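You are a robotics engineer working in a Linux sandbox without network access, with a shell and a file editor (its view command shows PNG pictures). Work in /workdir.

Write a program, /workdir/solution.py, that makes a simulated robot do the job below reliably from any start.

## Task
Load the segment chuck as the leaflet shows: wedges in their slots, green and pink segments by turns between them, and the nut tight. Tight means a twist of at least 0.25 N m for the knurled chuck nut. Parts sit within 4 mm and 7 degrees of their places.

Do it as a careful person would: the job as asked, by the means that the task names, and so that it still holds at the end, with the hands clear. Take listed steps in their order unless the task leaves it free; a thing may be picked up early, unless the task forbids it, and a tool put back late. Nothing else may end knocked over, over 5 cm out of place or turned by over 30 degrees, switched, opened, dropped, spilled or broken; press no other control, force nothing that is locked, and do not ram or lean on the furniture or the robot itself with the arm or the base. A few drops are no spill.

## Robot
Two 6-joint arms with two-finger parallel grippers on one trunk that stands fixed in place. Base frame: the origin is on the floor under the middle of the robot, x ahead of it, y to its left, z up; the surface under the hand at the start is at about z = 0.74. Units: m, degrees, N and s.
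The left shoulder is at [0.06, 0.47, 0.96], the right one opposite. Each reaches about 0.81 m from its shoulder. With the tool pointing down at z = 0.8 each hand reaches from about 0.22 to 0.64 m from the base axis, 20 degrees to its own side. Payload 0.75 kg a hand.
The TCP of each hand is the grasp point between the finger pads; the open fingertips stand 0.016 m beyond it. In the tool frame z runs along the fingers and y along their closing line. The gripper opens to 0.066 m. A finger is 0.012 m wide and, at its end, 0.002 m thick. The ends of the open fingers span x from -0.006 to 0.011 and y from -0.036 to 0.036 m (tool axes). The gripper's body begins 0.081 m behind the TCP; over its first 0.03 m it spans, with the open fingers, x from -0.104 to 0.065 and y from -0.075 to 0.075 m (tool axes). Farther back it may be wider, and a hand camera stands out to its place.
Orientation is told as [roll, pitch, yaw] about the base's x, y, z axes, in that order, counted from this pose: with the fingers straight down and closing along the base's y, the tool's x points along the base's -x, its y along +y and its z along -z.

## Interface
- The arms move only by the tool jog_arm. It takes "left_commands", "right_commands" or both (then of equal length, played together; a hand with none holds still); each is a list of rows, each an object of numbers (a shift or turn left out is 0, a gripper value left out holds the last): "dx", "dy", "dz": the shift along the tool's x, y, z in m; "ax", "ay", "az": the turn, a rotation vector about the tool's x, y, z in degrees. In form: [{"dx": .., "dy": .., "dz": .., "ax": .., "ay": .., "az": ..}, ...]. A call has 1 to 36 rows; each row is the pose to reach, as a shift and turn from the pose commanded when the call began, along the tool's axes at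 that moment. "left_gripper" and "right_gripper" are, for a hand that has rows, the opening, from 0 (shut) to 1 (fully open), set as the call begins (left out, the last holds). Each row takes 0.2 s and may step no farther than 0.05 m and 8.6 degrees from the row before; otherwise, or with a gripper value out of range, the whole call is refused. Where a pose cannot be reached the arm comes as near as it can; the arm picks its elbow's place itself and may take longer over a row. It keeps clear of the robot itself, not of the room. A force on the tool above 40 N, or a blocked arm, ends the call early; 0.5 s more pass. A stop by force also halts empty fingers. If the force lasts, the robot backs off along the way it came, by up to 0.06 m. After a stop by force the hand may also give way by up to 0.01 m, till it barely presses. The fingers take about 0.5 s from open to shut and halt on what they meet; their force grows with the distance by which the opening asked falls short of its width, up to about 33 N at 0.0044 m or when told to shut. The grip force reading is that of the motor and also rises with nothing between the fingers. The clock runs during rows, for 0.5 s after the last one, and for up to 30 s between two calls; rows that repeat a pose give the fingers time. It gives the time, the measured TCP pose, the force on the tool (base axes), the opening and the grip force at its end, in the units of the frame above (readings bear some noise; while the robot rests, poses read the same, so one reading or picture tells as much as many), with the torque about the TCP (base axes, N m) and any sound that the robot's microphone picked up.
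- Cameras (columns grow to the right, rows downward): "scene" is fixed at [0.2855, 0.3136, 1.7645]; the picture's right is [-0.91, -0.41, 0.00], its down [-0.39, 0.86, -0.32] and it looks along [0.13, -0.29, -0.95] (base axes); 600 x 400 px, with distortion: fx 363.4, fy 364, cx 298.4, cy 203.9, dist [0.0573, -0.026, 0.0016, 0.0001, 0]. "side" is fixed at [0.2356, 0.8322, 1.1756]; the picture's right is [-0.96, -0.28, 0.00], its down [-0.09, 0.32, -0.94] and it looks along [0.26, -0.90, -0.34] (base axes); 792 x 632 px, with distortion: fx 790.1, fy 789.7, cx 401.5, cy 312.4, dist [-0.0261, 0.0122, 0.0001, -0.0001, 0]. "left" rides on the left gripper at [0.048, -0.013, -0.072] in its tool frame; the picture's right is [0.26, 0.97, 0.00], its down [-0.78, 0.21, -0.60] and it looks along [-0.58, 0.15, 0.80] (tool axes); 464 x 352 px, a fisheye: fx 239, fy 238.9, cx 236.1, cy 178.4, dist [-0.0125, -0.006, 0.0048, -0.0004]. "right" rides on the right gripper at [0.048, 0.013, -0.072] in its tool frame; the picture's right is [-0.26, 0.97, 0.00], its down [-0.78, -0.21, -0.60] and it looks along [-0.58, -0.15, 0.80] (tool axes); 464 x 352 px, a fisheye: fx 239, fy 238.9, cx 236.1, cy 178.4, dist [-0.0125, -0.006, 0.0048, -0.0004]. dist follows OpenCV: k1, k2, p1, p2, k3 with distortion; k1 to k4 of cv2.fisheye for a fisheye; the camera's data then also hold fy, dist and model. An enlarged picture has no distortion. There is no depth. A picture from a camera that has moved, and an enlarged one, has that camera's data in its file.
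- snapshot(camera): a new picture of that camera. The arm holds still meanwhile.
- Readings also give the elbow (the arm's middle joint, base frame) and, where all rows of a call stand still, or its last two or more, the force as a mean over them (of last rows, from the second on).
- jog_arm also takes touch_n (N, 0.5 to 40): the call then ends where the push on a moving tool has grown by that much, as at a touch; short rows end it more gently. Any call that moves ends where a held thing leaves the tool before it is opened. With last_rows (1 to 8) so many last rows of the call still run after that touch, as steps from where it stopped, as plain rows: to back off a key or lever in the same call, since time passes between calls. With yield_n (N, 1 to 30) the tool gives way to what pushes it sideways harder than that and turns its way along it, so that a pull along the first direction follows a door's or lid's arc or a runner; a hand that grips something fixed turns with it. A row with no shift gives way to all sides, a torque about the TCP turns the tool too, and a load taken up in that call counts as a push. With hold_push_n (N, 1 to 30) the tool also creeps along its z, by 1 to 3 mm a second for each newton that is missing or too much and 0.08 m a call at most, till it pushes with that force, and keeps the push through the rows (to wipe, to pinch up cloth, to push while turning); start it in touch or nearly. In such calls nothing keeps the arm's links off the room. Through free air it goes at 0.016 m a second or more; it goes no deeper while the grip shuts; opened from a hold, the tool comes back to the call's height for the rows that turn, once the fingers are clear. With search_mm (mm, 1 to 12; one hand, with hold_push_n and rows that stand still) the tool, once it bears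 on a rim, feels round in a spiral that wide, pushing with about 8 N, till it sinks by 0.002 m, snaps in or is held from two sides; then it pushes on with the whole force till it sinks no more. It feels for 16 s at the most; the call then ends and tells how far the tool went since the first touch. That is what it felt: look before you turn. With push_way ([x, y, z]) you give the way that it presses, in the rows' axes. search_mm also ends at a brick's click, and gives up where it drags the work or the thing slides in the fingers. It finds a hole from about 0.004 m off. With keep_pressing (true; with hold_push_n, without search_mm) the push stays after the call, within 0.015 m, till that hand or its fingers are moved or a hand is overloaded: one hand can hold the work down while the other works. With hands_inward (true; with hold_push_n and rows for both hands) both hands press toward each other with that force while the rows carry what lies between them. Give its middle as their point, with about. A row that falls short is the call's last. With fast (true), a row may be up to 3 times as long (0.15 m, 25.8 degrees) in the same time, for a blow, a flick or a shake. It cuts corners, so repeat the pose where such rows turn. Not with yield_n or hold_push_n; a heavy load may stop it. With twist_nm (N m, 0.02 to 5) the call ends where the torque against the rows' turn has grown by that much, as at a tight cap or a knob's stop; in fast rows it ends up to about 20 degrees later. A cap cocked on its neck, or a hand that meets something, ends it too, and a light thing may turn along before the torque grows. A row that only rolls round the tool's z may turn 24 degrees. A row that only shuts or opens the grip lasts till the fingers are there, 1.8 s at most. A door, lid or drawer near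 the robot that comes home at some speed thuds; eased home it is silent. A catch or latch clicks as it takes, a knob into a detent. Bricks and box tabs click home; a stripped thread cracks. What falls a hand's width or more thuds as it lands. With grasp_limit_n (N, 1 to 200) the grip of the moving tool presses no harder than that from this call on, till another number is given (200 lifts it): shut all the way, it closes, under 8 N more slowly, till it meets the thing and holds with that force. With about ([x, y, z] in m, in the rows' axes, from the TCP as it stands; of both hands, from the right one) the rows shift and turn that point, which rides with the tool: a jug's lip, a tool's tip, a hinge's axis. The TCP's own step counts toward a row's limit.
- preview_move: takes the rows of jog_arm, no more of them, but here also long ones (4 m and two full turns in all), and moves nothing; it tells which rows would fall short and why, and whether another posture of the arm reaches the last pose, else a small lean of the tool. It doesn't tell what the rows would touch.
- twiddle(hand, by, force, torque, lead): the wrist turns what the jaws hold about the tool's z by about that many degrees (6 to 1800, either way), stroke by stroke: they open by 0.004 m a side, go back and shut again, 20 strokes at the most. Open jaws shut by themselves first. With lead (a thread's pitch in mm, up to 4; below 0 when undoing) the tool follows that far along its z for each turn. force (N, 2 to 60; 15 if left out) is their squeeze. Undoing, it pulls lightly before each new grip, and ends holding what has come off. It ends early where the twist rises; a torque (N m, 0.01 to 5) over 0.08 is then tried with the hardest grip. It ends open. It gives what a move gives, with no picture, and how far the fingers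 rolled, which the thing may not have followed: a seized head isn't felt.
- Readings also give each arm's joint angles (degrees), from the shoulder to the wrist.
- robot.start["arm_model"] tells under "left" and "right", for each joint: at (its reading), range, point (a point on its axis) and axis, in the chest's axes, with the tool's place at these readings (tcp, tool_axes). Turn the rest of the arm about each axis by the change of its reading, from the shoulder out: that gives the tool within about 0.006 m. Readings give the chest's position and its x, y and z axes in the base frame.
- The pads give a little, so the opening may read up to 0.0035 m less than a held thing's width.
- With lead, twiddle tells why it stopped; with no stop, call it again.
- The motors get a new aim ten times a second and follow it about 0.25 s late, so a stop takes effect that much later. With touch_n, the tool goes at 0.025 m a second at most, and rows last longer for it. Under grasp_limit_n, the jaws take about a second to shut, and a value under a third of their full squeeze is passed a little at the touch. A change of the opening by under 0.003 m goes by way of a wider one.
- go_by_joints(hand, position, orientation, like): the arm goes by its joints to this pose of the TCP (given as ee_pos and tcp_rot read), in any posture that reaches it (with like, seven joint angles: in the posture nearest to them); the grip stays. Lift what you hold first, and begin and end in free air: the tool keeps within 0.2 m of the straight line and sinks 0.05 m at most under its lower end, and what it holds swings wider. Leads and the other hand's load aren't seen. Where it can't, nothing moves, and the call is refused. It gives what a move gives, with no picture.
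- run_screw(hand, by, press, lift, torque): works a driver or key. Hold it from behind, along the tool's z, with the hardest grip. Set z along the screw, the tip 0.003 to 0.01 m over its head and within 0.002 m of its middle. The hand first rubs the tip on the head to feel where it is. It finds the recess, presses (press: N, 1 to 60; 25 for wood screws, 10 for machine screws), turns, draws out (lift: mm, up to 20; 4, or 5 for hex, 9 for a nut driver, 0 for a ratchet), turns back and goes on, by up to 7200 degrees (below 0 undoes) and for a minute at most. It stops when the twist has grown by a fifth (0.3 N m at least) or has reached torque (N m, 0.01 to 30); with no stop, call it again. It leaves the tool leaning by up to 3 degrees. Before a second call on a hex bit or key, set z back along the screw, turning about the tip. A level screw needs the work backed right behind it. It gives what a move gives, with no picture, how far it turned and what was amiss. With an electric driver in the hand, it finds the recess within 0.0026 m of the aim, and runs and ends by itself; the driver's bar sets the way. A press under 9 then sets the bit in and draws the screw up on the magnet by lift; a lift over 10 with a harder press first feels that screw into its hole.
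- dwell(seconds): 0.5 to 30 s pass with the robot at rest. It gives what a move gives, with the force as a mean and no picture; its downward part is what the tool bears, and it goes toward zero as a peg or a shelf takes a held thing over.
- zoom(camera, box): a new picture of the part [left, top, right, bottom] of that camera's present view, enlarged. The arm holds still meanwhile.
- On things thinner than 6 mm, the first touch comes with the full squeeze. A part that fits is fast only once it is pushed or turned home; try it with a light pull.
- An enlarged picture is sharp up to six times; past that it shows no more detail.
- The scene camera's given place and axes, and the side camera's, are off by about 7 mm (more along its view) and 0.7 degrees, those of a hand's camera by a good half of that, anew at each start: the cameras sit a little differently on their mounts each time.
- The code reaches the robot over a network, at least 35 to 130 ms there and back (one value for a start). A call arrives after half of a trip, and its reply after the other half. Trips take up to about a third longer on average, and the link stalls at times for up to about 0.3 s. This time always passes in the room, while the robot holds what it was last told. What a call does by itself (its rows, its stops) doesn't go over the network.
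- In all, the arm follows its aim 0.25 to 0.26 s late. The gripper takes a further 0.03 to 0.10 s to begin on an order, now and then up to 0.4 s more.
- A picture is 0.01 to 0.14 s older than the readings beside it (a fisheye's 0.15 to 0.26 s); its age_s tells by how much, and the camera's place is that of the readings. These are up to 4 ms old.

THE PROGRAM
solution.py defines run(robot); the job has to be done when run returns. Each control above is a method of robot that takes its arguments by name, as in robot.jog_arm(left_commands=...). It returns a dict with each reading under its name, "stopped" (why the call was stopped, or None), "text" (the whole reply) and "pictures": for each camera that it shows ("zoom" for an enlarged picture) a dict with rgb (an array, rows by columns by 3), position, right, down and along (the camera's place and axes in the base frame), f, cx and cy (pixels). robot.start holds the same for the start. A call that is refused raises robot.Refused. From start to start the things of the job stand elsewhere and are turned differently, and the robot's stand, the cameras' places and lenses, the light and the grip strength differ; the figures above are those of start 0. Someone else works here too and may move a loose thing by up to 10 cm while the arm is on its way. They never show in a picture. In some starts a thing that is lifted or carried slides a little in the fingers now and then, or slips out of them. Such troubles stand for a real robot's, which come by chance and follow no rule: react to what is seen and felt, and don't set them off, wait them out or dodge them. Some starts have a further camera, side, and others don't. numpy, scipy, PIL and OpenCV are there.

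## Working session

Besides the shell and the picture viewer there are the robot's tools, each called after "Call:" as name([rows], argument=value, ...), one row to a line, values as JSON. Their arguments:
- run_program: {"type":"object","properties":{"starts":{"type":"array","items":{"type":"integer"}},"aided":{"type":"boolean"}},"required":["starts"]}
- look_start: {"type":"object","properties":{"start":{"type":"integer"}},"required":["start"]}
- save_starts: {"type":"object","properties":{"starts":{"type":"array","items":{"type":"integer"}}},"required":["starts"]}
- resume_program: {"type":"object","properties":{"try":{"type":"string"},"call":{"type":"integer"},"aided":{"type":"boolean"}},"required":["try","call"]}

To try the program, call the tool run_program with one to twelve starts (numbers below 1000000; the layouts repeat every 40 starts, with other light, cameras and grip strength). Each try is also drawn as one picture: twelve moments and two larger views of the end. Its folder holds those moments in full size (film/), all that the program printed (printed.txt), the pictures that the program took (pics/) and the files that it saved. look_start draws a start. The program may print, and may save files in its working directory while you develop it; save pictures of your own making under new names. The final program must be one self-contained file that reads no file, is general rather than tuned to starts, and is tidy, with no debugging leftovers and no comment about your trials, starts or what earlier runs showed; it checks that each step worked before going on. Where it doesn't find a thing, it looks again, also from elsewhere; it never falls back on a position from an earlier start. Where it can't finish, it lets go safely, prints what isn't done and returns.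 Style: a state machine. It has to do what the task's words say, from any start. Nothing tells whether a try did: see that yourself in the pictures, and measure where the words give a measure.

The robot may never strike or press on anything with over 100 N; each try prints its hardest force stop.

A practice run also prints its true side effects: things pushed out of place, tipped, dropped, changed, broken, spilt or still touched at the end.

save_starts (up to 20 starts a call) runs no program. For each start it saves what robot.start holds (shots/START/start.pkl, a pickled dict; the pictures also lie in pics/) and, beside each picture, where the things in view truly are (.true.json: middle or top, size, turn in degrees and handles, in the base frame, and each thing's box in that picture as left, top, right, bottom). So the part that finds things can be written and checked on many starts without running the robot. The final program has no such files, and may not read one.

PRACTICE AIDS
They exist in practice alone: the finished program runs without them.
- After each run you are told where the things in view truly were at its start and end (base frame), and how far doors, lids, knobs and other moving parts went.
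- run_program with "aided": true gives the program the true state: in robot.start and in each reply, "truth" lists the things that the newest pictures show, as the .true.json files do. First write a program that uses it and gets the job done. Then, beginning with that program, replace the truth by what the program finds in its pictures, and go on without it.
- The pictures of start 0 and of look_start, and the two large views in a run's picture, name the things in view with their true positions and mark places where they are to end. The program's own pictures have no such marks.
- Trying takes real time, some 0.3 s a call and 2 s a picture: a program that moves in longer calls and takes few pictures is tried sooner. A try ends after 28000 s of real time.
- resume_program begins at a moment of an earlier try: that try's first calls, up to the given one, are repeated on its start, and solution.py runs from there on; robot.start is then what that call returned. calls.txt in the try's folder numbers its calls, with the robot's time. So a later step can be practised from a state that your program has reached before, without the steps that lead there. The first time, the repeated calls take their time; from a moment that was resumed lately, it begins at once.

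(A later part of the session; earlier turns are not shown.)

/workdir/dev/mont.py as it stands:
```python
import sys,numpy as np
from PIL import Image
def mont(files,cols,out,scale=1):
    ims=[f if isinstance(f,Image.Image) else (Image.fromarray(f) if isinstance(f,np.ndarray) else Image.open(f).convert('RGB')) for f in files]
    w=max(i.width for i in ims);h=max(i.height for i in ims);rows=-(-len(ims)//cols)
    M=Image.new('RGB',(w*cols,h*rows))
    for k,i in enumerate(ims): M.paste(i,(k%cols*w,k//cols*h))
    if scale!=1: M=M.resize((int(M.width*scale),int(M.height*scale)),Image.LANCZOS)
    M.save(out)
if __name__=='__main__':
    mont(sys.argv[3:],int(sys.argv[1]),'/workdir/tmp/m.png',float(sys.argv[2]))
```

```bash
cd /workdir && cat src/f_bench.py && sed -n 160,215p runs/035_start336/out.txt | cut -c1-220
```

```text
# ---------------------------------------------------------------- the bench and the hand on it

ORDER = ["wedge"] * 6 + ["green"] * 3 + ["pink"] * 3 + ["plate", "collar", "nut"]
ROUND = ("plate", "collar", "nut")
WEDGE_TOP = FLOOR + HEIGHT["wedge"]
HUB_TOP = WEDGE_TOP + HEIGHT["plate"]
COLLAR_TOP = HUB_TOP + HEIGHT["collar"]
LEVELS = {"plate": WEDGE_TOP, "collar": HUB_TOP, "nut": COLLAR_TOP}
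SIDES = {"wedge": [(-0.13, 1, 0), (1, 0, 0)], "green": [(-1, 0, 0), (1, 0, 0), (-0.41, 1, 0)]}
SIDES["pink"] = SIDES["green"]          # the faces, besides its foot, that a part may come to lie on

# A place has a pose in the chuck's frame and a way in. The part's foot is first held at the height "hover",
# then lowered to "gate", both at the radial offset "aside" where it has more room, and only there brought over
# its place. On its way down from there it passes ledges on which it may catch.
Place = namedtuple("Place", "pose aside hover gate ledges")


def round_pose(radius, angle):
    return pose(heading(angle) * radius + UP * FLOOR, rot(UP * angle))


PLACES = {("slot", k): Place(round_pose(0.0643, k * 60 * DEG), -0.004, 0.047, 0.0325, [STAR_TOP]) for k in range(6)}
PLACES.update({("pocket", k): Place(round_pose(0.0784, (k + 0.5) * 60 * DEG), 0.004, 0.056, 0.042,
                                    [RIM_TOP - MM, STAR_TOP]) for k in range(6)})
PLACES.update({(kind, 0): Place(pose(UP * z), 0.0, 0.110, 0.099, [STUD_TOP - MM]) for kind, z in LEVELS.items()})


def turns_with(down, kind):
    """The ways that a part may be turned with this direction of its own pointing down."""
    tilt = Rotation.align_vectors([-UP], [down])[0].as_matrix()
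    alike = kind in ROUND and abs(down[2]) > 0.99
    return [rot(UP * yaw) @ tilt for yaw in ([0] if alike else np.arange(0, 360, 12) * DEG)]


def resting(kind, level=0.0):
    """The part's axes, and the height of its middle, for each way that it may lie on a level surface."""
    shape = SHAPES[kind]
    corners = np.r_[shape.corners, np.zeros((1, 3))]
    return [(R, level + ((shape.middle - corners) @ R[2]).max())
            for down in [-UP, *SIDES.get(kind, [])] for R in turns_with(unit(np.array(down)), kind)]


class Bench:
    """What is known of the table and of the things on it."""

    def __init__(self):
        self.chuck = None
        self.leaflet = None
        self.edge = None      # x of the table's near edge
        self.loose = []
        self.seated = {}
        self.lane = []        # the chuck along the way that it is to be slid
        self.mishaps = []     # tool poses at which something has gone wrong
        self.handled = None   # the part that a hand last dealt with, as it was last known

    def bodies(self, without=None):
        return [body for body in [self.chuck, *self.seated.values(), *self.loose] if body and body is not without]

    def obstacles(self, without=None):
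        return self.bodies(without) + [self.leaflet] * bool(self.leaflet)

    def missing(self):
        return Counter(ORDER) - Counter(body.kind for body in self.bodies())

    def stands_free(self, part):
        """Whether a part stands upright on the table."""
        beside = not self.chuck or norm((part.middle - self.chuck.middle)[:2]) > CHUCK_RADIUS + 0.005
        return beside and part.T[2, 2] > np.cos(8 * DEG) and part.T[2, 3] < TABLE_Z + 0.008

    def add(self, part):
        place = self.chuck and self.place_of(part)
        if place:
            self.seated[place] = part
        else:
            self.loose.append(part)

    def move_chuck(self, T):
        """Puts the chuck, and what it holds, at a pose, unless it is about there."""
        if not self.chuck:
            self.chuck = Body("chuck", T)
        step = difference(self.chuck.T, T)
        if norm(step[:3]) > 2.5 * MM or norm(step[3:]) > 2 * DEG:
            motion = T @ inverse(self.chuck.T)
            for body in [self.chuck, *self.seated.values()]:
                body.T = motion @ body.T

    def place_pose(self, place):
        """The pose of a part in its place; a segment's is midway between the wedges as they lie."""
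        T = self.chuck.T @ PLACES[place].pose
        beside = [self.seated.get(("slot", (place[1] + n) % 6)) for n in (0, 1)]
        if place[0] == "pocket" and all(beside):
            offsets = [difference(self.place_pose(("slot", (place[1] + n) % 6)), wedge.T)
                       for n, wedge in enumerate(beside)]
            T = T @ pose((0, np.mean([step[1] + 0.012 * step[5] for step in offsets]), 0))
        return T

    def place_of(self, part):
        """The place that a part sits in, if any."""
        places = [place for place, body in self.seated.items() if body is part] or self.free_places(part.kind)
        for place in places:
            step = difference(self.chuck.T @ PLACES[place].pose @ pose(part.shape.middle),
                              part.T @ pose(part.shape.middle))
            if part.kind == "nut":
                step[2] -= np.clip(step[2], 0, STUD_TOP - COLLAR_TOP)
            tilt = np.arccos(min(part.T[2, 2], 1)) if part.kind in ROUND else norm(step[3:])
            if norm(step[:3]) < 3.5 * MM and tilt < 5 * DEG:
                return place
        return None

    def next_kind(self):
        missing = list(ORDER)
        for body in self.seated.values():
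            missing.remove(body.kind)
        return missing[0] if missing else None

    def free_places(self, kind):
        if kind in ROUND:
            return [(kind, 0)]
        if kind == "wedge":
            return [("slot", k) for k in range(6) if ("slot", k) not in self.seated]
        taken = [(k, body.kind) for (name, k), body in self.seated.items() if name == "pocket"]
        return [("pocket", k) for k in range(6) if ("pocket", k) not in self.seated
                and all(((k - other) % 2 == 0) == (kind == colour) for other, colour in taken)]

    def shyness(self, tools):
        """A cost for tool poses that are like those at which something has gone wrong."""
        return sum(5 * np.exp(-norm(tools[:, :3, 3] - T[:3, 3]) / 0.02 - norm(tools[:, :3, 2] - T[:3, 2]) / 0.25)
                   for T in self.mishaps)

    def room(self, points, without=None):
        """Each point's distance from the nearest thing or edge of the table."""
        gaps = [body.distance(points) for body in self.obstacles(without) + self.lane]
        return np.min(gaps + [points[:, 0] - self.edge], 0)


def box_points(x, y, z):
    """Points on the lower face and the sides of a box in the tool frame."""
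    axes = [np.linspace(a, b, int((b - a) / 0.013) + 2) for a, b in (x, y, z)]
    points = np.array(list(itertools.product(*axes)))
    return points[np.isin(points[:, 0], x) | np.isin(points[:, 1], y) | (points[:, 2] == z[1])]


HAND_BODY = np.concatenate([box_points((-0.025, 0.025), (-0.079, 0.079), (-0.100, -0.075)),
                            box_points((-0.040, 0.024), (-0.033, 0.033), (-0.190, -0.110)),
                            box_points((-0.115, -0.045), (-0.028, 0.028), (-0.120, -0.098)),
                            box_points((0.040, 0.071), (-0.030, 0.030), (-0.090, -0.066))])


def finger_points(side):
    outlines = [finger_outline(side, rise * MM) for rise in (0, 3, 6, 10, 15, 21, 28, 36, 44, 52, 60)]
    middles = [(outline + np.roll(outline, 1, 0)) / 2 for outline in outlines]
    root = box_points((-0.030, 0.031), (0.004, 0.036), (-0.070, -0.044)) * (1, side, 1)
    return np.concatenate(outlines + middles + [root])


FINGER_POINTS = {side: finger_points(side) for side in (-1, 1)}


def hand_points(gap):
    return np.concatenate([FINGER_POINTS[side] + (0, side * gap / 2, 0) for side in (-1, 1)] + [HAND_BODY])


def clearance(tools, points, obstacles, enough=0.04):
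    """For each tool pose, how far these points of the tool stay from the obstacles, and from the table."""
    placed = np.einsum("nij,pj->npi", tools[:, :3, :3], points) + tools[:, None, :3, 3]
    gaps = np.full(placed.shape[:2], enough)
    for body in obstacles:
        near = norm(placed - body.middle) < body.shape.radius + enough
        near &= placed[..., 2] < apply(body.T, body.shape.corners)[:, 2].max() + enough
        if near.any():
            gaps[near] = np.minimum(gaps[near], body.distance(placed[near]))
    return gaps.min(1), placed[..., 2].min(1) - TABLE_Z


    mv c153 2r to [331.8  50.4  64.1] err [0.6 0.2 0.5] dq [-0.  -0.   0.2  0.1 -0.5 -0.5] eq [-0.06  0.12 -0.35  0.04  0.33  0.12] F [1.2, 2.5, -2.5] g 21.9 foot 31.3
    mv c154 4r to [331.7  50.5  55. ] err [ 0.5  0.3 -0.6] dq [ 0.1  0.6  0.5  0.1 -1.2 -0.4] eq [-0.    0.2  -0.28 -0.1   0.13  0.2 ] F [-0.1, -1.2, -1.5] g 21.9 foot 22.2
    mv c155 4r to [331.4  50.4  48.8] err [-0.3 -0.   3.7] dq [ 0.   1.   0.2  0.2 -1.1 -0.4] eq [-0.02 -0.35 -0.07  0.05  0.47 -0.34] F [-0.8, -4.3, 3.8] g 21.9 foot 16.0
  home True [ 0.1 -0.2 -0.3  0.   0.   0.3]
    mv c157 7r to [331.3  51.1  85.6] err [0.1 1.  1.9] dq [-0.  -3.2 -1.  -0.7  4.   1.3] eq [-0.   -0.22  0.11  0.21 -0.25 -0.22] F [0.2, 0.0, -2.8] g 31.0
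  look 36 c158 r  cam [ 0.5  0.  -0.1  0.  -0.1  0.1] ch0.74/335 we0.87/35 we0.86/58 0.2s
  seated ('slot', 2) [ 0.5 -0.7 -0.5  0.1  0.1 -0.4]
  truth in chuck we(r64 a-60 z16 t0) we(r63 a-1 z16 t0) we(r64 a60 z16 t0) we(r64 a180 z16 t0) we(r64 a-120 z16 t0)
== plan t=253.9 c158 
== take t=253.9 c158 ('right', 'wedge', array([ 0.56, -0.07]), ('slot', 5), 'lean', 24, 'w', np.float64(0.022), 'cost', np.float64(5.8))
    mv c159 6r to [330.8  50.8 133.9] err [-0.7 -0.3 -0.1] dq [-0.  -3.4 -3.2 -0.8  6.4  1.9] eq [-0.   -0.2   0.43  0.18 -0.29 -0.04] F [0.6, 0.2, -1.4] g 31.0
    mv c160 12r to [555.5 -75.4 135.9] err [-2.   3.8  2.3] dq [-25.7   8.7 -14.5   4.9  -0.5   7.2] eq [ 0.26  0.19 -0.72  0.42  0.6   0.06] F [-7.4, -4.7, 0.6] g 39.7
  look 37 c161 r  cam [-0.3  2.2  0.1  0.3  0.3  0.1] ch0.79/431 we0.86/57 we0.80/96 we0.90/86 we0.83/92 we0.97/58 nu0.92/131 0.3s
    mv c162 7r to [557.4 -79.6  56.6] err [-0.7  0.1 -0.8] dq [-0.3  6.   3.6  1.3 -8.5 -3.3] eq [ 0.07 -0.13  0.42 -0.01 -0.35 -0.23] F [-3.8, -1.8, 1.1] g 39.7
  look 38 c163 r  cam [ 0.2 -1.1 -2.2 -0.   0.4  0.1] ch0.90/187 we0.91/84 we0.89/89 0.2s
    mv c164 6r to [558.6 -80.   35.1] err [0.8 0.3 2.8] dq [-0.3  2.4  0.5  1.3 -2.1 -1.1] eq [ 0.06 -0.3   0.03 -0.28 -0.07  0.12] F [-0.6, 0.1, 0.9] g 39.7
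    mv c165 3r to [557.9 -80.5  30.8] err [ 0.1 -0.2 -0.3] dq [-0.1  0.4 -0.   0.3 -0.1 -0.2] eq [-0.13  0.16 -0.22  0.37  0.27 -0.01] F [-3.7, -1.4, 0.9] g 39.7
    mv c167 6r to [557.3 -81.2  45.2] err [-0.7 -0.5 -7.5] dq [ 0.  -2.2 -0.  -0.5  2.   1. ] eq [ 0.01  0.75 -0.06  0.03 -0.31 -0.02] F [4.9, 3.3, -4.6] g 22.9 foot 14.1
== seat t=267.2 c167 
    mv c168 16r to [390.1 -71.1 100.6] err [ 2.3 -1.1  5.4] dq [  9.5 -23.6  35.5   5.4  -1.6 -29.4] eq [-0.13 -0.74  0.1  -0.43 -0.07  0.43] F [3.0, 2.9, -4.1] g 22.7 foot 69.5
  look 39 c169 r load 0.93 [-0.8 -1.2  1.2 -1.2 -0.  -0.5] cam [ 0.3 -0.4  0.7 -0.4 -0.2  0.2] ch0.83/278 we0.85/92 we0.86/90 we0.81/82 nu0.91/65 co0.90/99 0.3s
    mv c170 6r to [389.2 -70.3  76.2] err [-0.2 -0.3 -0.7] dq [ 0.   2.1  1.5  2.  -3.7 -3.8] eq [-0.02  0.11 -0.07 -0.03  0.15 -0.12] F [0.5, -0.4, -1.9] g 22.7 foot 46.4
  look 40 c171 r load 0.91 [ 0.1  0.   0.1  0.   0.  -0. ] cam [-0.6  0.2  0.3 -0.1 -0.1 -0. ] ch0.84/223 we0.85/70 we0.87/93 we0.81/85 co0.87/128 0.3s
    mv c172 7r to [389.9 -71.9  63.4] err [-1.2  1.6  1.1] dq [-0.4  1.4  0.5  0.8 -1.7 -1.6] eq [ 0.22 -0.14  0.04  0.07 -0.05 -0.12] F [0.6, -0.3, -0.3] g 22.7 foot 33.7
  look 41 c173 r load 0.90 [ 0.  -0.  -0.   0.   0.  -0.1] cam [-0.1  0.1  0.4 -0.  -0.   0. ] ch0.83/215 we0.81/54 we0.88/94 we0.84/98 co0.86/127 0.2s
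    mv c174 2r to [390.7 -73.1  61.9] err [-0.4  0.3 -0.4] dq [-0.2  0.2 -0.2 -0.1  0.2  0.1] eq [ 0.07 -0.01  0.12  0.04 -0.2  -0.13] F [-3.2, -2.0, -1.6] g 22.7 foot 32.1
    mv c175 4r to [392.2 -73.1  55.9] err [1.  0.3 3.2] dq [-0.1  1.1  0.   0.4 -0.9 -0.7] eq [-0.08 -0.39  0.07  0.12 -0.02  0.04] F [-0.7, -1.0, 1.5] g 22.7 foot 26.1
    mv c176 3r to [392.5 -72.5  55.8] err [1.3 0.9 4.8] dq [ 0.1  0.6 -0.1 -0.  -0.2 -0.2] eq [-0.09 -0.38 -0.31  0.07  0.49  0.01] F [-4.1, -6.1, 5.9] g 22.7 foot 26.1
    mv c177 5r to [395.4 -71.2  54.7] err [ 2.9  1.2 12.7] dq [ 0.   1.6  0.1  0.7 -1.4 -1.1] eq [-0.31 -1.32 -0.11  0.42  0.74 -0.31] F [-4.3, -5.8, 15.0] g 22.7 foot 25.1
  home False [-0.6  5.3  8.8  1.   1.   0.1]
    mv c178 6r to [394.1 -72.5  77. ] err [-1.4 -1.3 -3.6] dq [ 0.  -2.8 -0.5 -1.3  2.8  2.2] eq [-0.12  0.34  0.22  0.35  0.06 -0.52] F [-0.2, 0.3, -4.6] g 22.6 foot 47.5
  look 42 c179 r load 0.94 [ 0.4 -0.4  1.7 -0.5  1.9  1.5] SLID cam [-0.  -0.2  0.2 -0.2 -0.   0. ] ch0.85/213 we0.84/69 we0.88/94 we0.82/82 co0.89/119 0.2s
    mv c180 4r to [391.2 -69.3  76.7] err [ 2.4 -0.6  1.2] dq [ 1.9 -0.6  0.5 -3.7 -1.6  5.6] eq [-0.22 -0.06 -0.15 -0.03 -0.02 -0.02] F [4.1, 3.1, -3.8] g 22.6 foot 48.3
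  look 43 c181 r load 0.94 [ 0.   0.  -0.   0.  -0.  -0.1] cam [ 0.5 -0.2 -0.4 -0.1 -0.1 -0. ] ch0.85/207 we0.85/80 we0.89/87 we0.84/95 co0.87/120 0.2s
    mv c182 3r to [387.5 -69.6  74.7] err [-1.2 -1.  -0.8] dq [ 0.2  0.   0.3  0.1 -0.1 -0.1] eq [ 0.07 -0.04  0.18 -0.27  0.08  0.21] F [0.6, 0.0, -3.9] g 22.6 foot 46.2
  look 44 c183 r load 0.94 [-0.1 -0.  -0.1  0.  -0.   0. ] cam [-0.2  0.1  0.2 -0.  -0.   0. ] ch0.84/213 we0.85/69 we0.89/80 we0.77/96 co0.88/128 0.2s
    mv c184 7r to [391.8 -71.8  63.3] err [1.3 0.5 2.2] dq [-0.5  1.5  0.3  1.  -1.7 -1.9] eq [-0.05 -0.18 -0.15 -0.02  0.04  0.22] F [-0.2, 1.0, -1.3] g 22.6 foot 34.8
  look 45 c185 r load 0.94 [ 0.1  0.   0.1 -0.   0.  -0. ] cam [ 0.1 -0.1 -0.   0.1 -0.  -0. ] ch0.83/193 we0.81/53 we0.88/94 we0.83/96 co0.85/127 0.2s
    mv c186 2r to [391.4 -72.2  60.3] err [ 1.   0.1 -0.6] dq [ 0.1  0.1  0.2 -0.1 -0.1 -0.1] eq [-0.05  0.09 -0.02  0.03 -0.25  0.11] F [1.1, 0.0, -1.4] g 22.6 foot 31.9
    mv c187 2r to [389.9 -72.5  59.9] err [-0.5 -0.3  0.3] dq [ 0.   0.1  0.   0.   0.1 -0.2] eq [ 0.08 -0.07  0.01 -0.29  0.13  0.19] F [-1.3, -1.6, -0.3] g 22.6 foot 31.4
    mv c188 4r to [389.8 -72.   53.2] err [-0.7  0.2  2. ] dq [-0.1  1.   0.1  0.7 -1.1 -0.9] eq [ 0.04 -0.25  0.04  0.    0.25  0.11] F [-0.7, -1.1, 1.7] g 22.6 foot 24.8
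    mv c189 5r to [389.9 -72.4  47. ] err [ 0.1 -0.4  6.2] dq [ 0.   1.5  0.1  0.7 -1.4 -1. ] eq [-0.08 -0.7  -0.08 -0.25  0.82  0.36] F [-3.2, -5.8, 9.6] g 22.4 foot 18.5
  home True [-0.2 -0.7  2.2 -0.2  0.2  0.1]
    mv c191 7r to [389.8 -72.   78.6] err [-0.4  0.4  0.9] dq [ 0.  -3.9 -0.5 -1.8  3.9  2.8] eq [-0.01 -0.22  0.29  0.39 -0.27 -0.5 ] F [-0.2, -0.9, -2.4] g 31.7
  look 46 c192 r  cam [-0.2  0.1  0.2 -0.1 -0.   0.1] ch0.86/257 we0.86/69 we0.86/91 we0.80/94 we0.78/90 co0.86/128 0.2s
  seated ('slot', 5) [ 1.6 -0.7  0.7  0.3  0.4  0.5]
  truth in chuck we(r64 a-60 z16 t0) we(r63 a-1 z16 t0) we(r64 a60 z16 t0) we(r64 a180 z16 t0) we(r63 a119 z16 t15) we(r64 a-120 z16 t0)
== plan t=296.0 c192 
== take t=296.0 c192 ('left', 'green', array([0.6 , 0.38]), ('pocket', 2), 'lean', 8, 'w', np.float64(0.026), 'cost', np.float64(1.8))
    mv c193 26r to [ 228.6 -636.4  244.8] err [-1.4  3.  -5.5] dq [-87.3 -53.5  34.4 -27.7  23.9 -90.7] eq [-0.59  0.41  0.74  1.07 -0.04 -0.53] F [-2.3, 1.9, -1.7] g 31.7
    mv c194 19r to [599.3 385.8 141. ] err [ 2.5 -1.1  6.2] dq [ -51.4   60.3  -59.2   -2.4   -9.7 -147.4] eq [-0.17 -0.19 -0.84  0.3   0.48  0.02] F [-5.0, 1.3, 1.0] g 44.0
  look 47 c195 l  cam [-1.  -3.7 -2.1  1.1 -0.4 -0.1] pl0.79/194 gr0.86/107 gr0.93/86 gr0.92/150 pi0.94/128 pi0.94/67 0.3s
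    mv c196 5r to [595.5 385.6 115.2] err [ 0.5 -0.4  1.5] dq [ 0.1  0.8  3.7 -0.5 -2.8  0.1] eq [-0.07 -0.37  0.43  0.08 -0.63 -0.33] F [1.0, -1.2, 1.6] g 44.0
  look 48 c197 l  cam [-0.3 -0.9 -0.3 -0.1  0.1 -0. ] pl0.76/193 gr0.85/69 gr0.89/121 pi0.92/125 pi0.93/59 0.2s
    mv c198 7r to [596.7 385.1  80.3] err [ 1.9 -1.   1.5] dq [ 0.   2.9  2.1 -0.2 -4.6  0.2] eq [-0.05  0.16 -0.6  -0.04  0.26 -0.23] F [0.9, -0.3, 0.7] g 44.0
    mv c199 2r to [594.8 385.2  78. ] err [-0.  -0.9  0. ] dq [ 0.  -0.1  0.7  0.1 -0.4  0.2] eq [-0.06  0.03 -0.06 -0.11  0.04 -0.19] F [4.3, 0.1, -1.4] g 44.0
```

```bash
cd /workdir && cat dev/tr.py dev/t9.py dev/hooks.py | head -230; python3 dev/tr.py 035_start336 39 40 41 42 43 44 45 46
```

```text
from tdoubt import *
run='/workdir/runs/'+sys.argv[1]
for n in sys.argv[2:]:
    d,r=pickle.load(open(f'{run}/looks/{int(n):03d}.pkl','rb'));T=things(r);c=[t for t in T if t['name']=='chuck body'][0];C=flat_pose(*c['centre'][:2],c['yaw']*DEG)
    ch=[b for b in d['bodies'] if b[0]=='chuck'][0][1];L=d['cam']@inverse(d['mount'])@d['load'][1];m=apply(inverse(ch)@L,SHAPES[d['load'][0]].middle)
    t=max((t for t in T if KIND[t['name']]==d['load'][0] and norm(np.subtract(t['centre'],c['centre'])[:2])<.11),key=lambda t:t['centre'][2]);p=apply(inverse(C),t['centre'])
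    print(n,f'est r{norm(m[:2])/MM:.1f} a{np.arctan2(m[1],m[0])/DEG%60:.1f} z{m[2]/MM:.1f} tilt {np.arccos(L[2,2])/DEG:.1f} yaw {wrap(yaw_of(inverse(ch)@L),np.pi/3)/DEG:.1f} | true r{norm(p[:2])/MM:.1f} a{np.arctan2(p[1],p[0])/DEG%60:.1f} z{p[2]/MM:.1f} tilt {t["tilt"]} yaw {wrap((t["yaw"]-c["yaw"])*DEG,np.pi/3)/DEG:.0f} foot {t["foot_top_z"]}')
from ld import *
import time
run='/workdir/runs/'+sys.argv[1];n=int(sys.argv[2])
d,r=pickle.load(open(f'{run}/looks/{n:03d}.pkl','rb'))
side=[k for k in r['pictures']][0]
view=View(r['pictures'][side],finger_bodies(inverse(d['mount']),d['gap']))
camera,room=d['cam'],d['room']
B=[(Body(k,T),l,f) for k,T,l,f in d['bodies']]
B=[x for x in B if x[2] or norm(x[0].middle-camera[:3,3])<.4 and view.shows(view.project(apply(inverse(camera)@x[0].T,x[0].shape.corners)),0).any()]
bodies=[x[0] for x in B];spreads=[LOOSE_SPREAD if x[1] else FIXED for x in B]
anchors=[camera]+[b.T for b in bodies]
print('room sd',np.r_[norm(room[:3])/MM,norm(room[3:])/DEG].round(1), 'mount',(d['mount'][:3,3]/MM).round(1))
distance=norm(bodies[0].middle-camera[:3,3]);astray=norm(room[:2]+distance*np.array([room[4],-room[3]])).max();width=3*astray+3*MM;print(width)
shifts=grid((width,width,0),width/10)@camera[:3,:3].T
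def rep(tag,f):
    e=difference(camera,f.camera);print(tag,round(total(f)),(np.r_[e[:3]/MM,e[3:]/DEG]).round(1),'sig',norm(np.linalg.solve(room,e)).round(1),' '.join(f'{b.kind[:2]}{s:.2f}/{c:.0f}' for b,s,c in zip(f.bodies,f.support,f.counts) if c>25))
for s in [camera]+search_shift(view,camera,bodies,[],shifts,2.0,3): rep('old',fit_edges(view,s,room,bodies,spreads,reaches=WIDE_IN,anchors=anchors))
for a in (-8,-4,4,8):
  c=nudged(camera,np.r_[0,0,0,0,0,a*DEG])
  for s in search_shift(view,c,bodies,[],shifts,2.0,2): rep(a,fit_edges(view,s,room,bodies,spreads,reaches=WIDE_IN,anchors=anchors))


# ======== development hooks
import sys, pickle, time, os, traceback, io
np.set_printoptions(linewidth=200, suppress=True, precision=2)
_KIND={'chuck body':'chuck','brass wedge':'wedge','coarse grinding segment':'green','fine grinding segment':'pink','clamp plate':'plate','thrust collar':'collar','knurled chuck nut':'nut'}
def wrap(angle, period=2*np.pi): return (angle+period/2)%period-period/2
_LOG=[];_S=dict(t=0,n=0,calls=0,pic=0,lastpic={})
def _things(r):
    T=r.get('truth');return T['things'] if isinstance(T,dict) else T
class _Robot:
    def __init__(s,r): s._r=r;s.start=r.start;s.Refused=r.Refused;_LOG.append(('start',{},r.start))
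    def __getattr__(s,n):
        f=getattr(s._r,n)
        def g(**k):
            r=f(**k);_S['calls']+=1;_S['t']=r.get('t',_S['t']);_S['last']=r
            if r.get('pictures'): _S['lastpic']=r
            _LOG.append((n,k,{a:b for a,b in r.items() if a!='pictures'}))
            if r.get('stopped') or 'sound' in r or 'heard' in r.get('text',''): print('  !! call',_S['calls'],r.get('stopped'),[l for l in r['text'].split('\n') if 'sound' in l or 'heard' in l])
            return r
        return g
def _overlay(view,camera,bodies,k=1.5):
    im=cv2.resize((255*(view.rgb/255.)**.7).astype(np.uint8),None,fx=k,fy=k,interpolation=cv2.INTER_CUBIC)
    for b in bodies:
        P=visible_edges(view,camera,b,list(bodies))[0]
        if len(P):
            for p in view.project(apply(inverse(camera)@b.T,P)): cv2.circle(im,tuple(int(round(x)) for x in ((p+.5)*k-.5)),1,(255,0,255),-1)
    return im
def _u(d): return np.r_[d[:3]/MM,d[3:]/DEG].round(1)
_look=look;_fit=fit_edges;_learn=Arm.learn;_ml=measure_load;_pic=Arm.picture
def _learn2(a,fit):
    _S['fit']=fit;_S['d']=difference(a.camera,fit.camera);_learn(a,fit)
Arm.learn=_learn2
def _pic2(a):
    v=_pic(a);_S['view']=v;return v
Arm.picture=_pic2
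def measure_load(a,b,v):
    T=a.load.T;h=a.hold;s=_ml(a,b,v);_S['load']=f'load {s:.2f} {_u(difference(T,a.load.T))}'+(' SLID' if h is not a.hold else '');return s
def look(a,b,focus=None,view=None):
    _S.update(fit=None,load='');_S['n']+=1;n=_S['n'];t0=time.process_time()
    before=pickle.dumps(dict(cam=a.camera,room=a.camera_spread(),mount=a.mount,gap=a.gap,load=a.load and (a.load.kind,a.load.T),bodies=[(x.kind,x.T,x in b.loose,x is focus) for x in b.bodies()]))
    try: r=_look(a,b,focus,view)
    finally:
        v=_S['view'];f=_S['fit'];os.makedirs('looks',exist_ok=True)
        pickle.dump((pickle.loads(before),_S['lastpic']),open(f'looks/{n:03d}.pkl','wb'))
        v.riders=v.riders[:2]
        cv2.imwrite(f'looks/{n:03d}.jpg',_overlay(v,a.camera,b.bodies()+([a.load.at(a.tool@a.load.T)] if a.load else []))[...,::-1])
        print(f'  look {n} c{_S["calls"]} {a.side[0]}',_S['load'],'NOFIT' if f is None else f'cam {_u(_S["d"])} '+' '.join(f'{x.kind[:2]}{s:.2f}/{c:.0f}' for x,s,c in zip(f.bodies,f.support,f.counts) if c>25),f'{time.process_time()-t0:.1f}s')
    return r
_follow=Arm.follow
def _follow2(a,path,*x,**k):
    q0=a.q;_follow(a,path,*x,**k)
    e=a.tool[:3,3]-a.true_pose(path[-1])[:3,3]
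    print(f'    mv c{_S["calls"]} {len(path)}r to {(a.tool[:3,3]/MM-(0,0,740)).round(1)} err {(e/MM).round(1)} dq {((path[-1]-q0)/DEG).round(1)} eq {((a.q-path[-1])/DEG).round(2)} F {_S["last"][a.side+"_force"]} g {a.gap/MM:.1f}'+(f' foot {((a.tool@a.load.T)[2,3]-.74)/MM:.1f}' if a.load else ''))
Arm.follow=_follow2
def _wrap(name):
    f=getattr(Job,name)
    def g(s):
        print(f'== {name} t={_S["t"]} c{_S["calls"]}',(s.pick.arm.side,s.pick.part.kind,s.pick.part.T[:2,3],s.pick.place,'lean',round(np.arccos(np.clip(-(s.pick.part.T@s.pick.tool)[2,2],-1,1))/DEG),'w',s.pick.width,'cost',round(s.pick.cost,1)) if name=='take' else '',flush=True)
        return f(s)
    setattr(Job,name,g)
for _n in STATES if 'STATES' in globals() else [n for n in 'survey calibrate plan take push drag seat set_down start_nut reach_nut turn_nut tighten recover inspect finish give_up search'.split() if hasattr(Job,n)]: _wrap(_n)
_rec=Job.recover
_run0=Job.run
def _run1(s,state):
    def wrapped(st):
        def g():
            try: n=st()
            except Trouble: raise
            except Exception: print('EXC',traceback.format_exc().replace(chr(10),chr(10)+' '));raise
            return n and wrapped(n)
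        return g
    s.recover=wrapped(lambda:Job.recover(s));_run0(s,wrapped(state))
Job.run=_run1
_ph=Job.press_home
def _ph2(s,arm,goal):
    r=_ph(s,arm,goal);print('  home',r,_u(difference(goal,arm.tool@arm.load.T)));return r
Job.press_home=_ph2
def _rel(b):
    T=_things(_S['lastpic']);c=[t for t in T if t['name']=='chuck body']
    if c:
        C=flat_pose(*c[0]['centre'][:2],c[0]['yaw']*DEG)
        print('  truth in chuck',' '.join(f"{_KIND[t['name']][:2]}(r{norm(p[:2])/MM:.0f} a{np.arctan2(p[1],p[0])/DEG:.0f} z{t['foot_top_z'][0]/MM-740:.0f} t{t['tilt']})" for t in T[1:] for p in [apply(inverse(C),t['centre'])] if norm(p[:2])<.11))
_plan=Job.plan
def _plan2(s):
    if s.bench.seated:
        k,b=list(s.bench.seated.items())[-1];print('  seated',k,_u(difference(s.bench.place_pose(k),b.T)))
        if _S['lastpic'].get('truth'): _rel(s.bench)
    return _plan(s)
Job.plan=_plan2
_tv=top_view;_fp=find_parts;_tg=try_guess
def top_view(r):
    v=_tv(r);pickle.dump((dict(rgb=v.rgb,f=v.focus[0],cx=v.centre[0],cy=v.centre[1],position=v.told[:3,3],right=-Y,down=-X,along=-UP),_S['lastpic'].get('truth')),open(f'top_{_S["calls"]:03d}.pkl','wb'));return v
def _bstate(b):
    bd=lambda x:x and (x.kind,x.T.copy())
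    return dict(chuck=bd(b.chuck),leaflet=bd(b.leaflet),edge=b.edge,loose=[bd(x) for x in b.loose],seated={k:bd(x) for k,x in b.seated.items()})
def find_parts(ss,b):
    old=b.bodies();st=_bstate(b);t0=time.process_time();h=_fp(ss,b)
    if len(ss)>1: pickle.dump((st,_S['n'],[s.camera for s in ss]),open(f'find_{_S["calls"]:03d}.pkl','wb'))
    ims=[_overlay(s.view,s.camera,b.bodies(),1.5 if len(ss)>1 else 1) for s in ss];cv2.imwrite(f'find_{_S["calls"]:03d}.jpg',np.hstack(ims)[...,::-1])
    new=[x for x in b.bodies() if x not in old]
    print('  found',len(new),[(x.kind,x.middle.round(3).tolist(),round(np.arccos(np.clip(x.T[2,2],-1,1))/DEG),x in b.loose) for x in new if len(ss)>1],'missing',dict(b.missing()),'hints',[p[:2].round(2).tolist() for p in h],'unsure',_S['job'].unsure,'lost',_S['job'].lost,'chuck',b.chuck and b.chuck.T[:2,3].round(3).tolist(),f'edge {b.edge:.3f} {time.process_time()-t0:.1f}s')
    if len(ss)>1 and _S['lastpic'].get('truth'): print('  truth',[(_KIND[t['name']],t['centre'],t['tilt']) for t in _things(_S['lastpic']) if t['tilt']>3 or any(norm(x.middle-t['centre'])<.02 for x in new)])
    return h
def _end(j):
    r=j.robot.snapshot(camera='scene')
    if not r.get('truth'): return
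    T=_things(r);c=T[0];C=flat_pose(*c['centre'][:2],c['yaw']*DEG);worst=[0,0];bad=[];cols={}
    for t in T[1:]:
        k=_KIND[t['name']];p=apply(inverse(C),t['centre']);a=np.arctan2(p[1],p[0])/DEG;o=30*(k in('green','pink'))
        n=round((a-o)/60);g=heading(np.array((n*60+o)*DEG))*dict(wedge=.064,green=.0775,pink=.0775).get(k,0)+UP*dict(wedge=.031,green=.058,pink=.058,plate=.059,collar=.076,nut=.090)[k]
        d=norm(p-g)/MM;e=np.hypot(t['tilt'],0 if k in ROUND else wrap((t['yaw']-c['yaw']-n*60-o)*DEG)/DEG)
        if d>3.5 or e>6: bad.append(f'{k}:{d:.0f}mm/{e:.0f}')
        else: worst=np.maximum(worst,(d,e))
        if o: cols[n%6]=k[0]
    print('END',''.join(cols.get(n,'-') for n in range(6)),worst.round(1) if len(bad)<15 else '','BAD' if bad else 'ok',*bad[:4])
_roll=Arm.roll
def _roll2(a,angle,*x,**k):
    r=_roll(a,angle,*x,**k);print(f'    roll c{_S["calls"]} {angle/DEG:.0f} q5 {a.q[5]/DEG:.0f} twist {a.twist:.2f} g {a.gap/MM:.1f} F {a.force}',r);return r
Arm.roll=_roll2
def run(robot):
    old=sys.stdout;sys.stdout=open('out.txt','w',buffering=1)
    try:
        _S['job']=j=Job(_Robot(robot));j.run(j.survey);_end(j)
    except BaseException: print(traceback.format_exc())
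    finally:
        sys.stdout=old;pickle.dump(_LOG,open('log.pkl','wb'))
        print(''.join(l[:90].strip()+'; ' for l in open('out.txt') if l[0] not in ' =')[-200:])
def _dump(j,name):
    bd=lambda b:b and (b.kind,b.T)
    d=dict(state=name,arms=[{k:(bd(v) if k=='load' else v) for k,v in vars(a).items() if k not in('robot','chain')} for a in j.arms],
      chuck=bd(j.bench.chuck),leaflet=j.bench.leaflet and j.bench.leaflet.T,edge=j.bench.edge,handled=bd(j.bench.handled),loose=[bd(b) for b in j.bench.loose],seated={k:bd(b) for k,b in j.bench.seated.items()},
      pick=j.pick and (j.pick.cost,j.arms.index(j.pick.arm),bd(j.pick.part),*j.pick[3:]),rest={k:v for k,v in vars(j).items() if k not in('robot','arms','bench','pick','recover')})
    os.makedirs('states',exist_ok=True);pickle.dump(d,open(f'states/{_S["calls"]}_{name}.pkl','wb'))
def _restore(robot,f):
    d=pickle.load(open(f,'rb'));j=Job.__new__(Job);j.unsure=False;vars(j).update(d['rest']);j.robot=robot;bd=lambda b:b and Body(*b)
    st=pickle.load(open(f.split('/states')[0]+'/log.pkl','rb'))[0][2]
    j.arms=[];robot.start=st
    for v in d['arms']:
        a=Arm.__new__(Arm);a.trust=3;vars(a).update(v);a.robot=robot;a.chain=Chain(st['arm_model'][a.side],st['chest position']);a.load=bd(v['load']);j.arms.append(a)
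    b=j.bench=Bench();b.chuck=bd(d['chuck']);b.leaflet=None if d['leaflet'] is None else Body('leaflet',d['leaflet']);b.edge=d['edge'];b.handled=bd(d.get('handled'))
    b.loose=[bd(x) for x in d['loose']];b.seated={k:bd(x) for k,x in d['seated'].items()}
    p=d['pick'];j.pick=p and Pick(p[0],j.arms[p[1]],min(b.bodies()+[bd(p[2])],key=lambda x:norm((x.T-p[2][1]).ravel())+(x.kind!=p[2][0])),*p[3:])
    _S['calls']=int(f.split('/')[-1].split('_')[0])
    return j,getattr(j,d['state'])
def _wrap2(name):
    f=getattr(Job,name)
    def g(s):
        _dump(s,name)
        if _S['t']>LIMIT: print('TIME LIMIT');return None
        return f(s)
    setattr(Job,name,g)
LIMIT=globals().get('LIMIT',1700)
for _n in [n for n in 'survey plan start_nut recover inspect seat set_down'.split() if hasattr(Job,n)]: _wrap2(_n)
if 'RESUME' in globals():
    def run(robot):
        old=sys.stdout;sys.stdout=open('out.txt','w',buffering=1)
        try:
            if 'SPAN' in globals(): globals()['LIMIT']=robot.start['t']+SPAN
            j,state=_restore(_Robot(robot),RESUME[min(RESUME,key=lambda t:abs(t-robot.start['t']))]);_S['job']=j;j.run(state);_end(j)
        except BaseException: print(traceback.format_exc())
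        finally:
            sys.stdout=old;pickle.dump(_LOG,open('log.pkl','wb'))
            print(''.join(l for l in open('out.txt') if l[0] not in ' =')[-600:])
39 est r62.6 a0.8 z84.5 tilt 0.4 yaw -0.2 | true r62.2 a59.7 z86.0 tilt 1 yaw -1 foot [0.811, 0.842]
40 est r60.5 a59.6 z61.4 tilt 0.1 yaw 0.2 | true r60.8 a59.3 z63.0 tilt 2 yaw -0 foot [0.787, 0.818]
41 est r62.3 a59.6 z48.7 tilt 0.2 yaw 0.3 | true r62.2 a59.7 z50.0 tilt 2 yaw -0 foot [0.774, 0.806]
42 est r64.5 a2.7 z62.5 tilt 1.3 yaw 0.3 | true r64.0 a3.0 z66.0 tilt 9 yaw 1 foot [0.787, 0.826]
43 est r61.9 a1.9 z63.3 tilt 0.3 yaw -0.2 | true r60.4 a2.7 z65.0 tilt 7 yaw -1 foot [0.787, 0.823]
44 est r60.7 a58.5 z61.2 tilt 0.3 yaw 0.1 | true r59.1 a58.0 z63.0 tilt 6 yaw -1 foot [0.785, 0.821]
45 est r64.4 a1.3 z49.8 tilt 0.2 yaw -0.2 | true r63.1 a1.4 z51.0 tilt 7 yaw -1 foot [0.773, 0.809]Traceback (most recent call last):
  File "/workdir/dev/tr.py", line 5, in <module>
    ch=[b for b in d['bodies'] if b[0]=='chuck'][0][1];L=d['cam']@inverse(d['mount'])@d['load'][1];m=apply(inverse(ch)@L,SHAPES[d['load'][0]].middle)
                                                                                      ~~~~~~~~~^^^
TypeError: 'NoneType' object is not subscriptable
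```

```bash
cd /workdir && ls runs/035_start336/looks | sed -n 85,96p; python3 dev/mont.py 2 1.6 runs/035_start336/looks/041.jpg runs/035_start336/looks/042.jpg runs/035_start336/looks/045.jpg runs/035_start336/looks/046.jpg
```

```text
043.jpg
043.pkl
044.jpg
044.pkl
045.jpg
045.pkl
046.jpg
046.pkl
047.jpg
047.pkl
048.jpg
048.pkl
```

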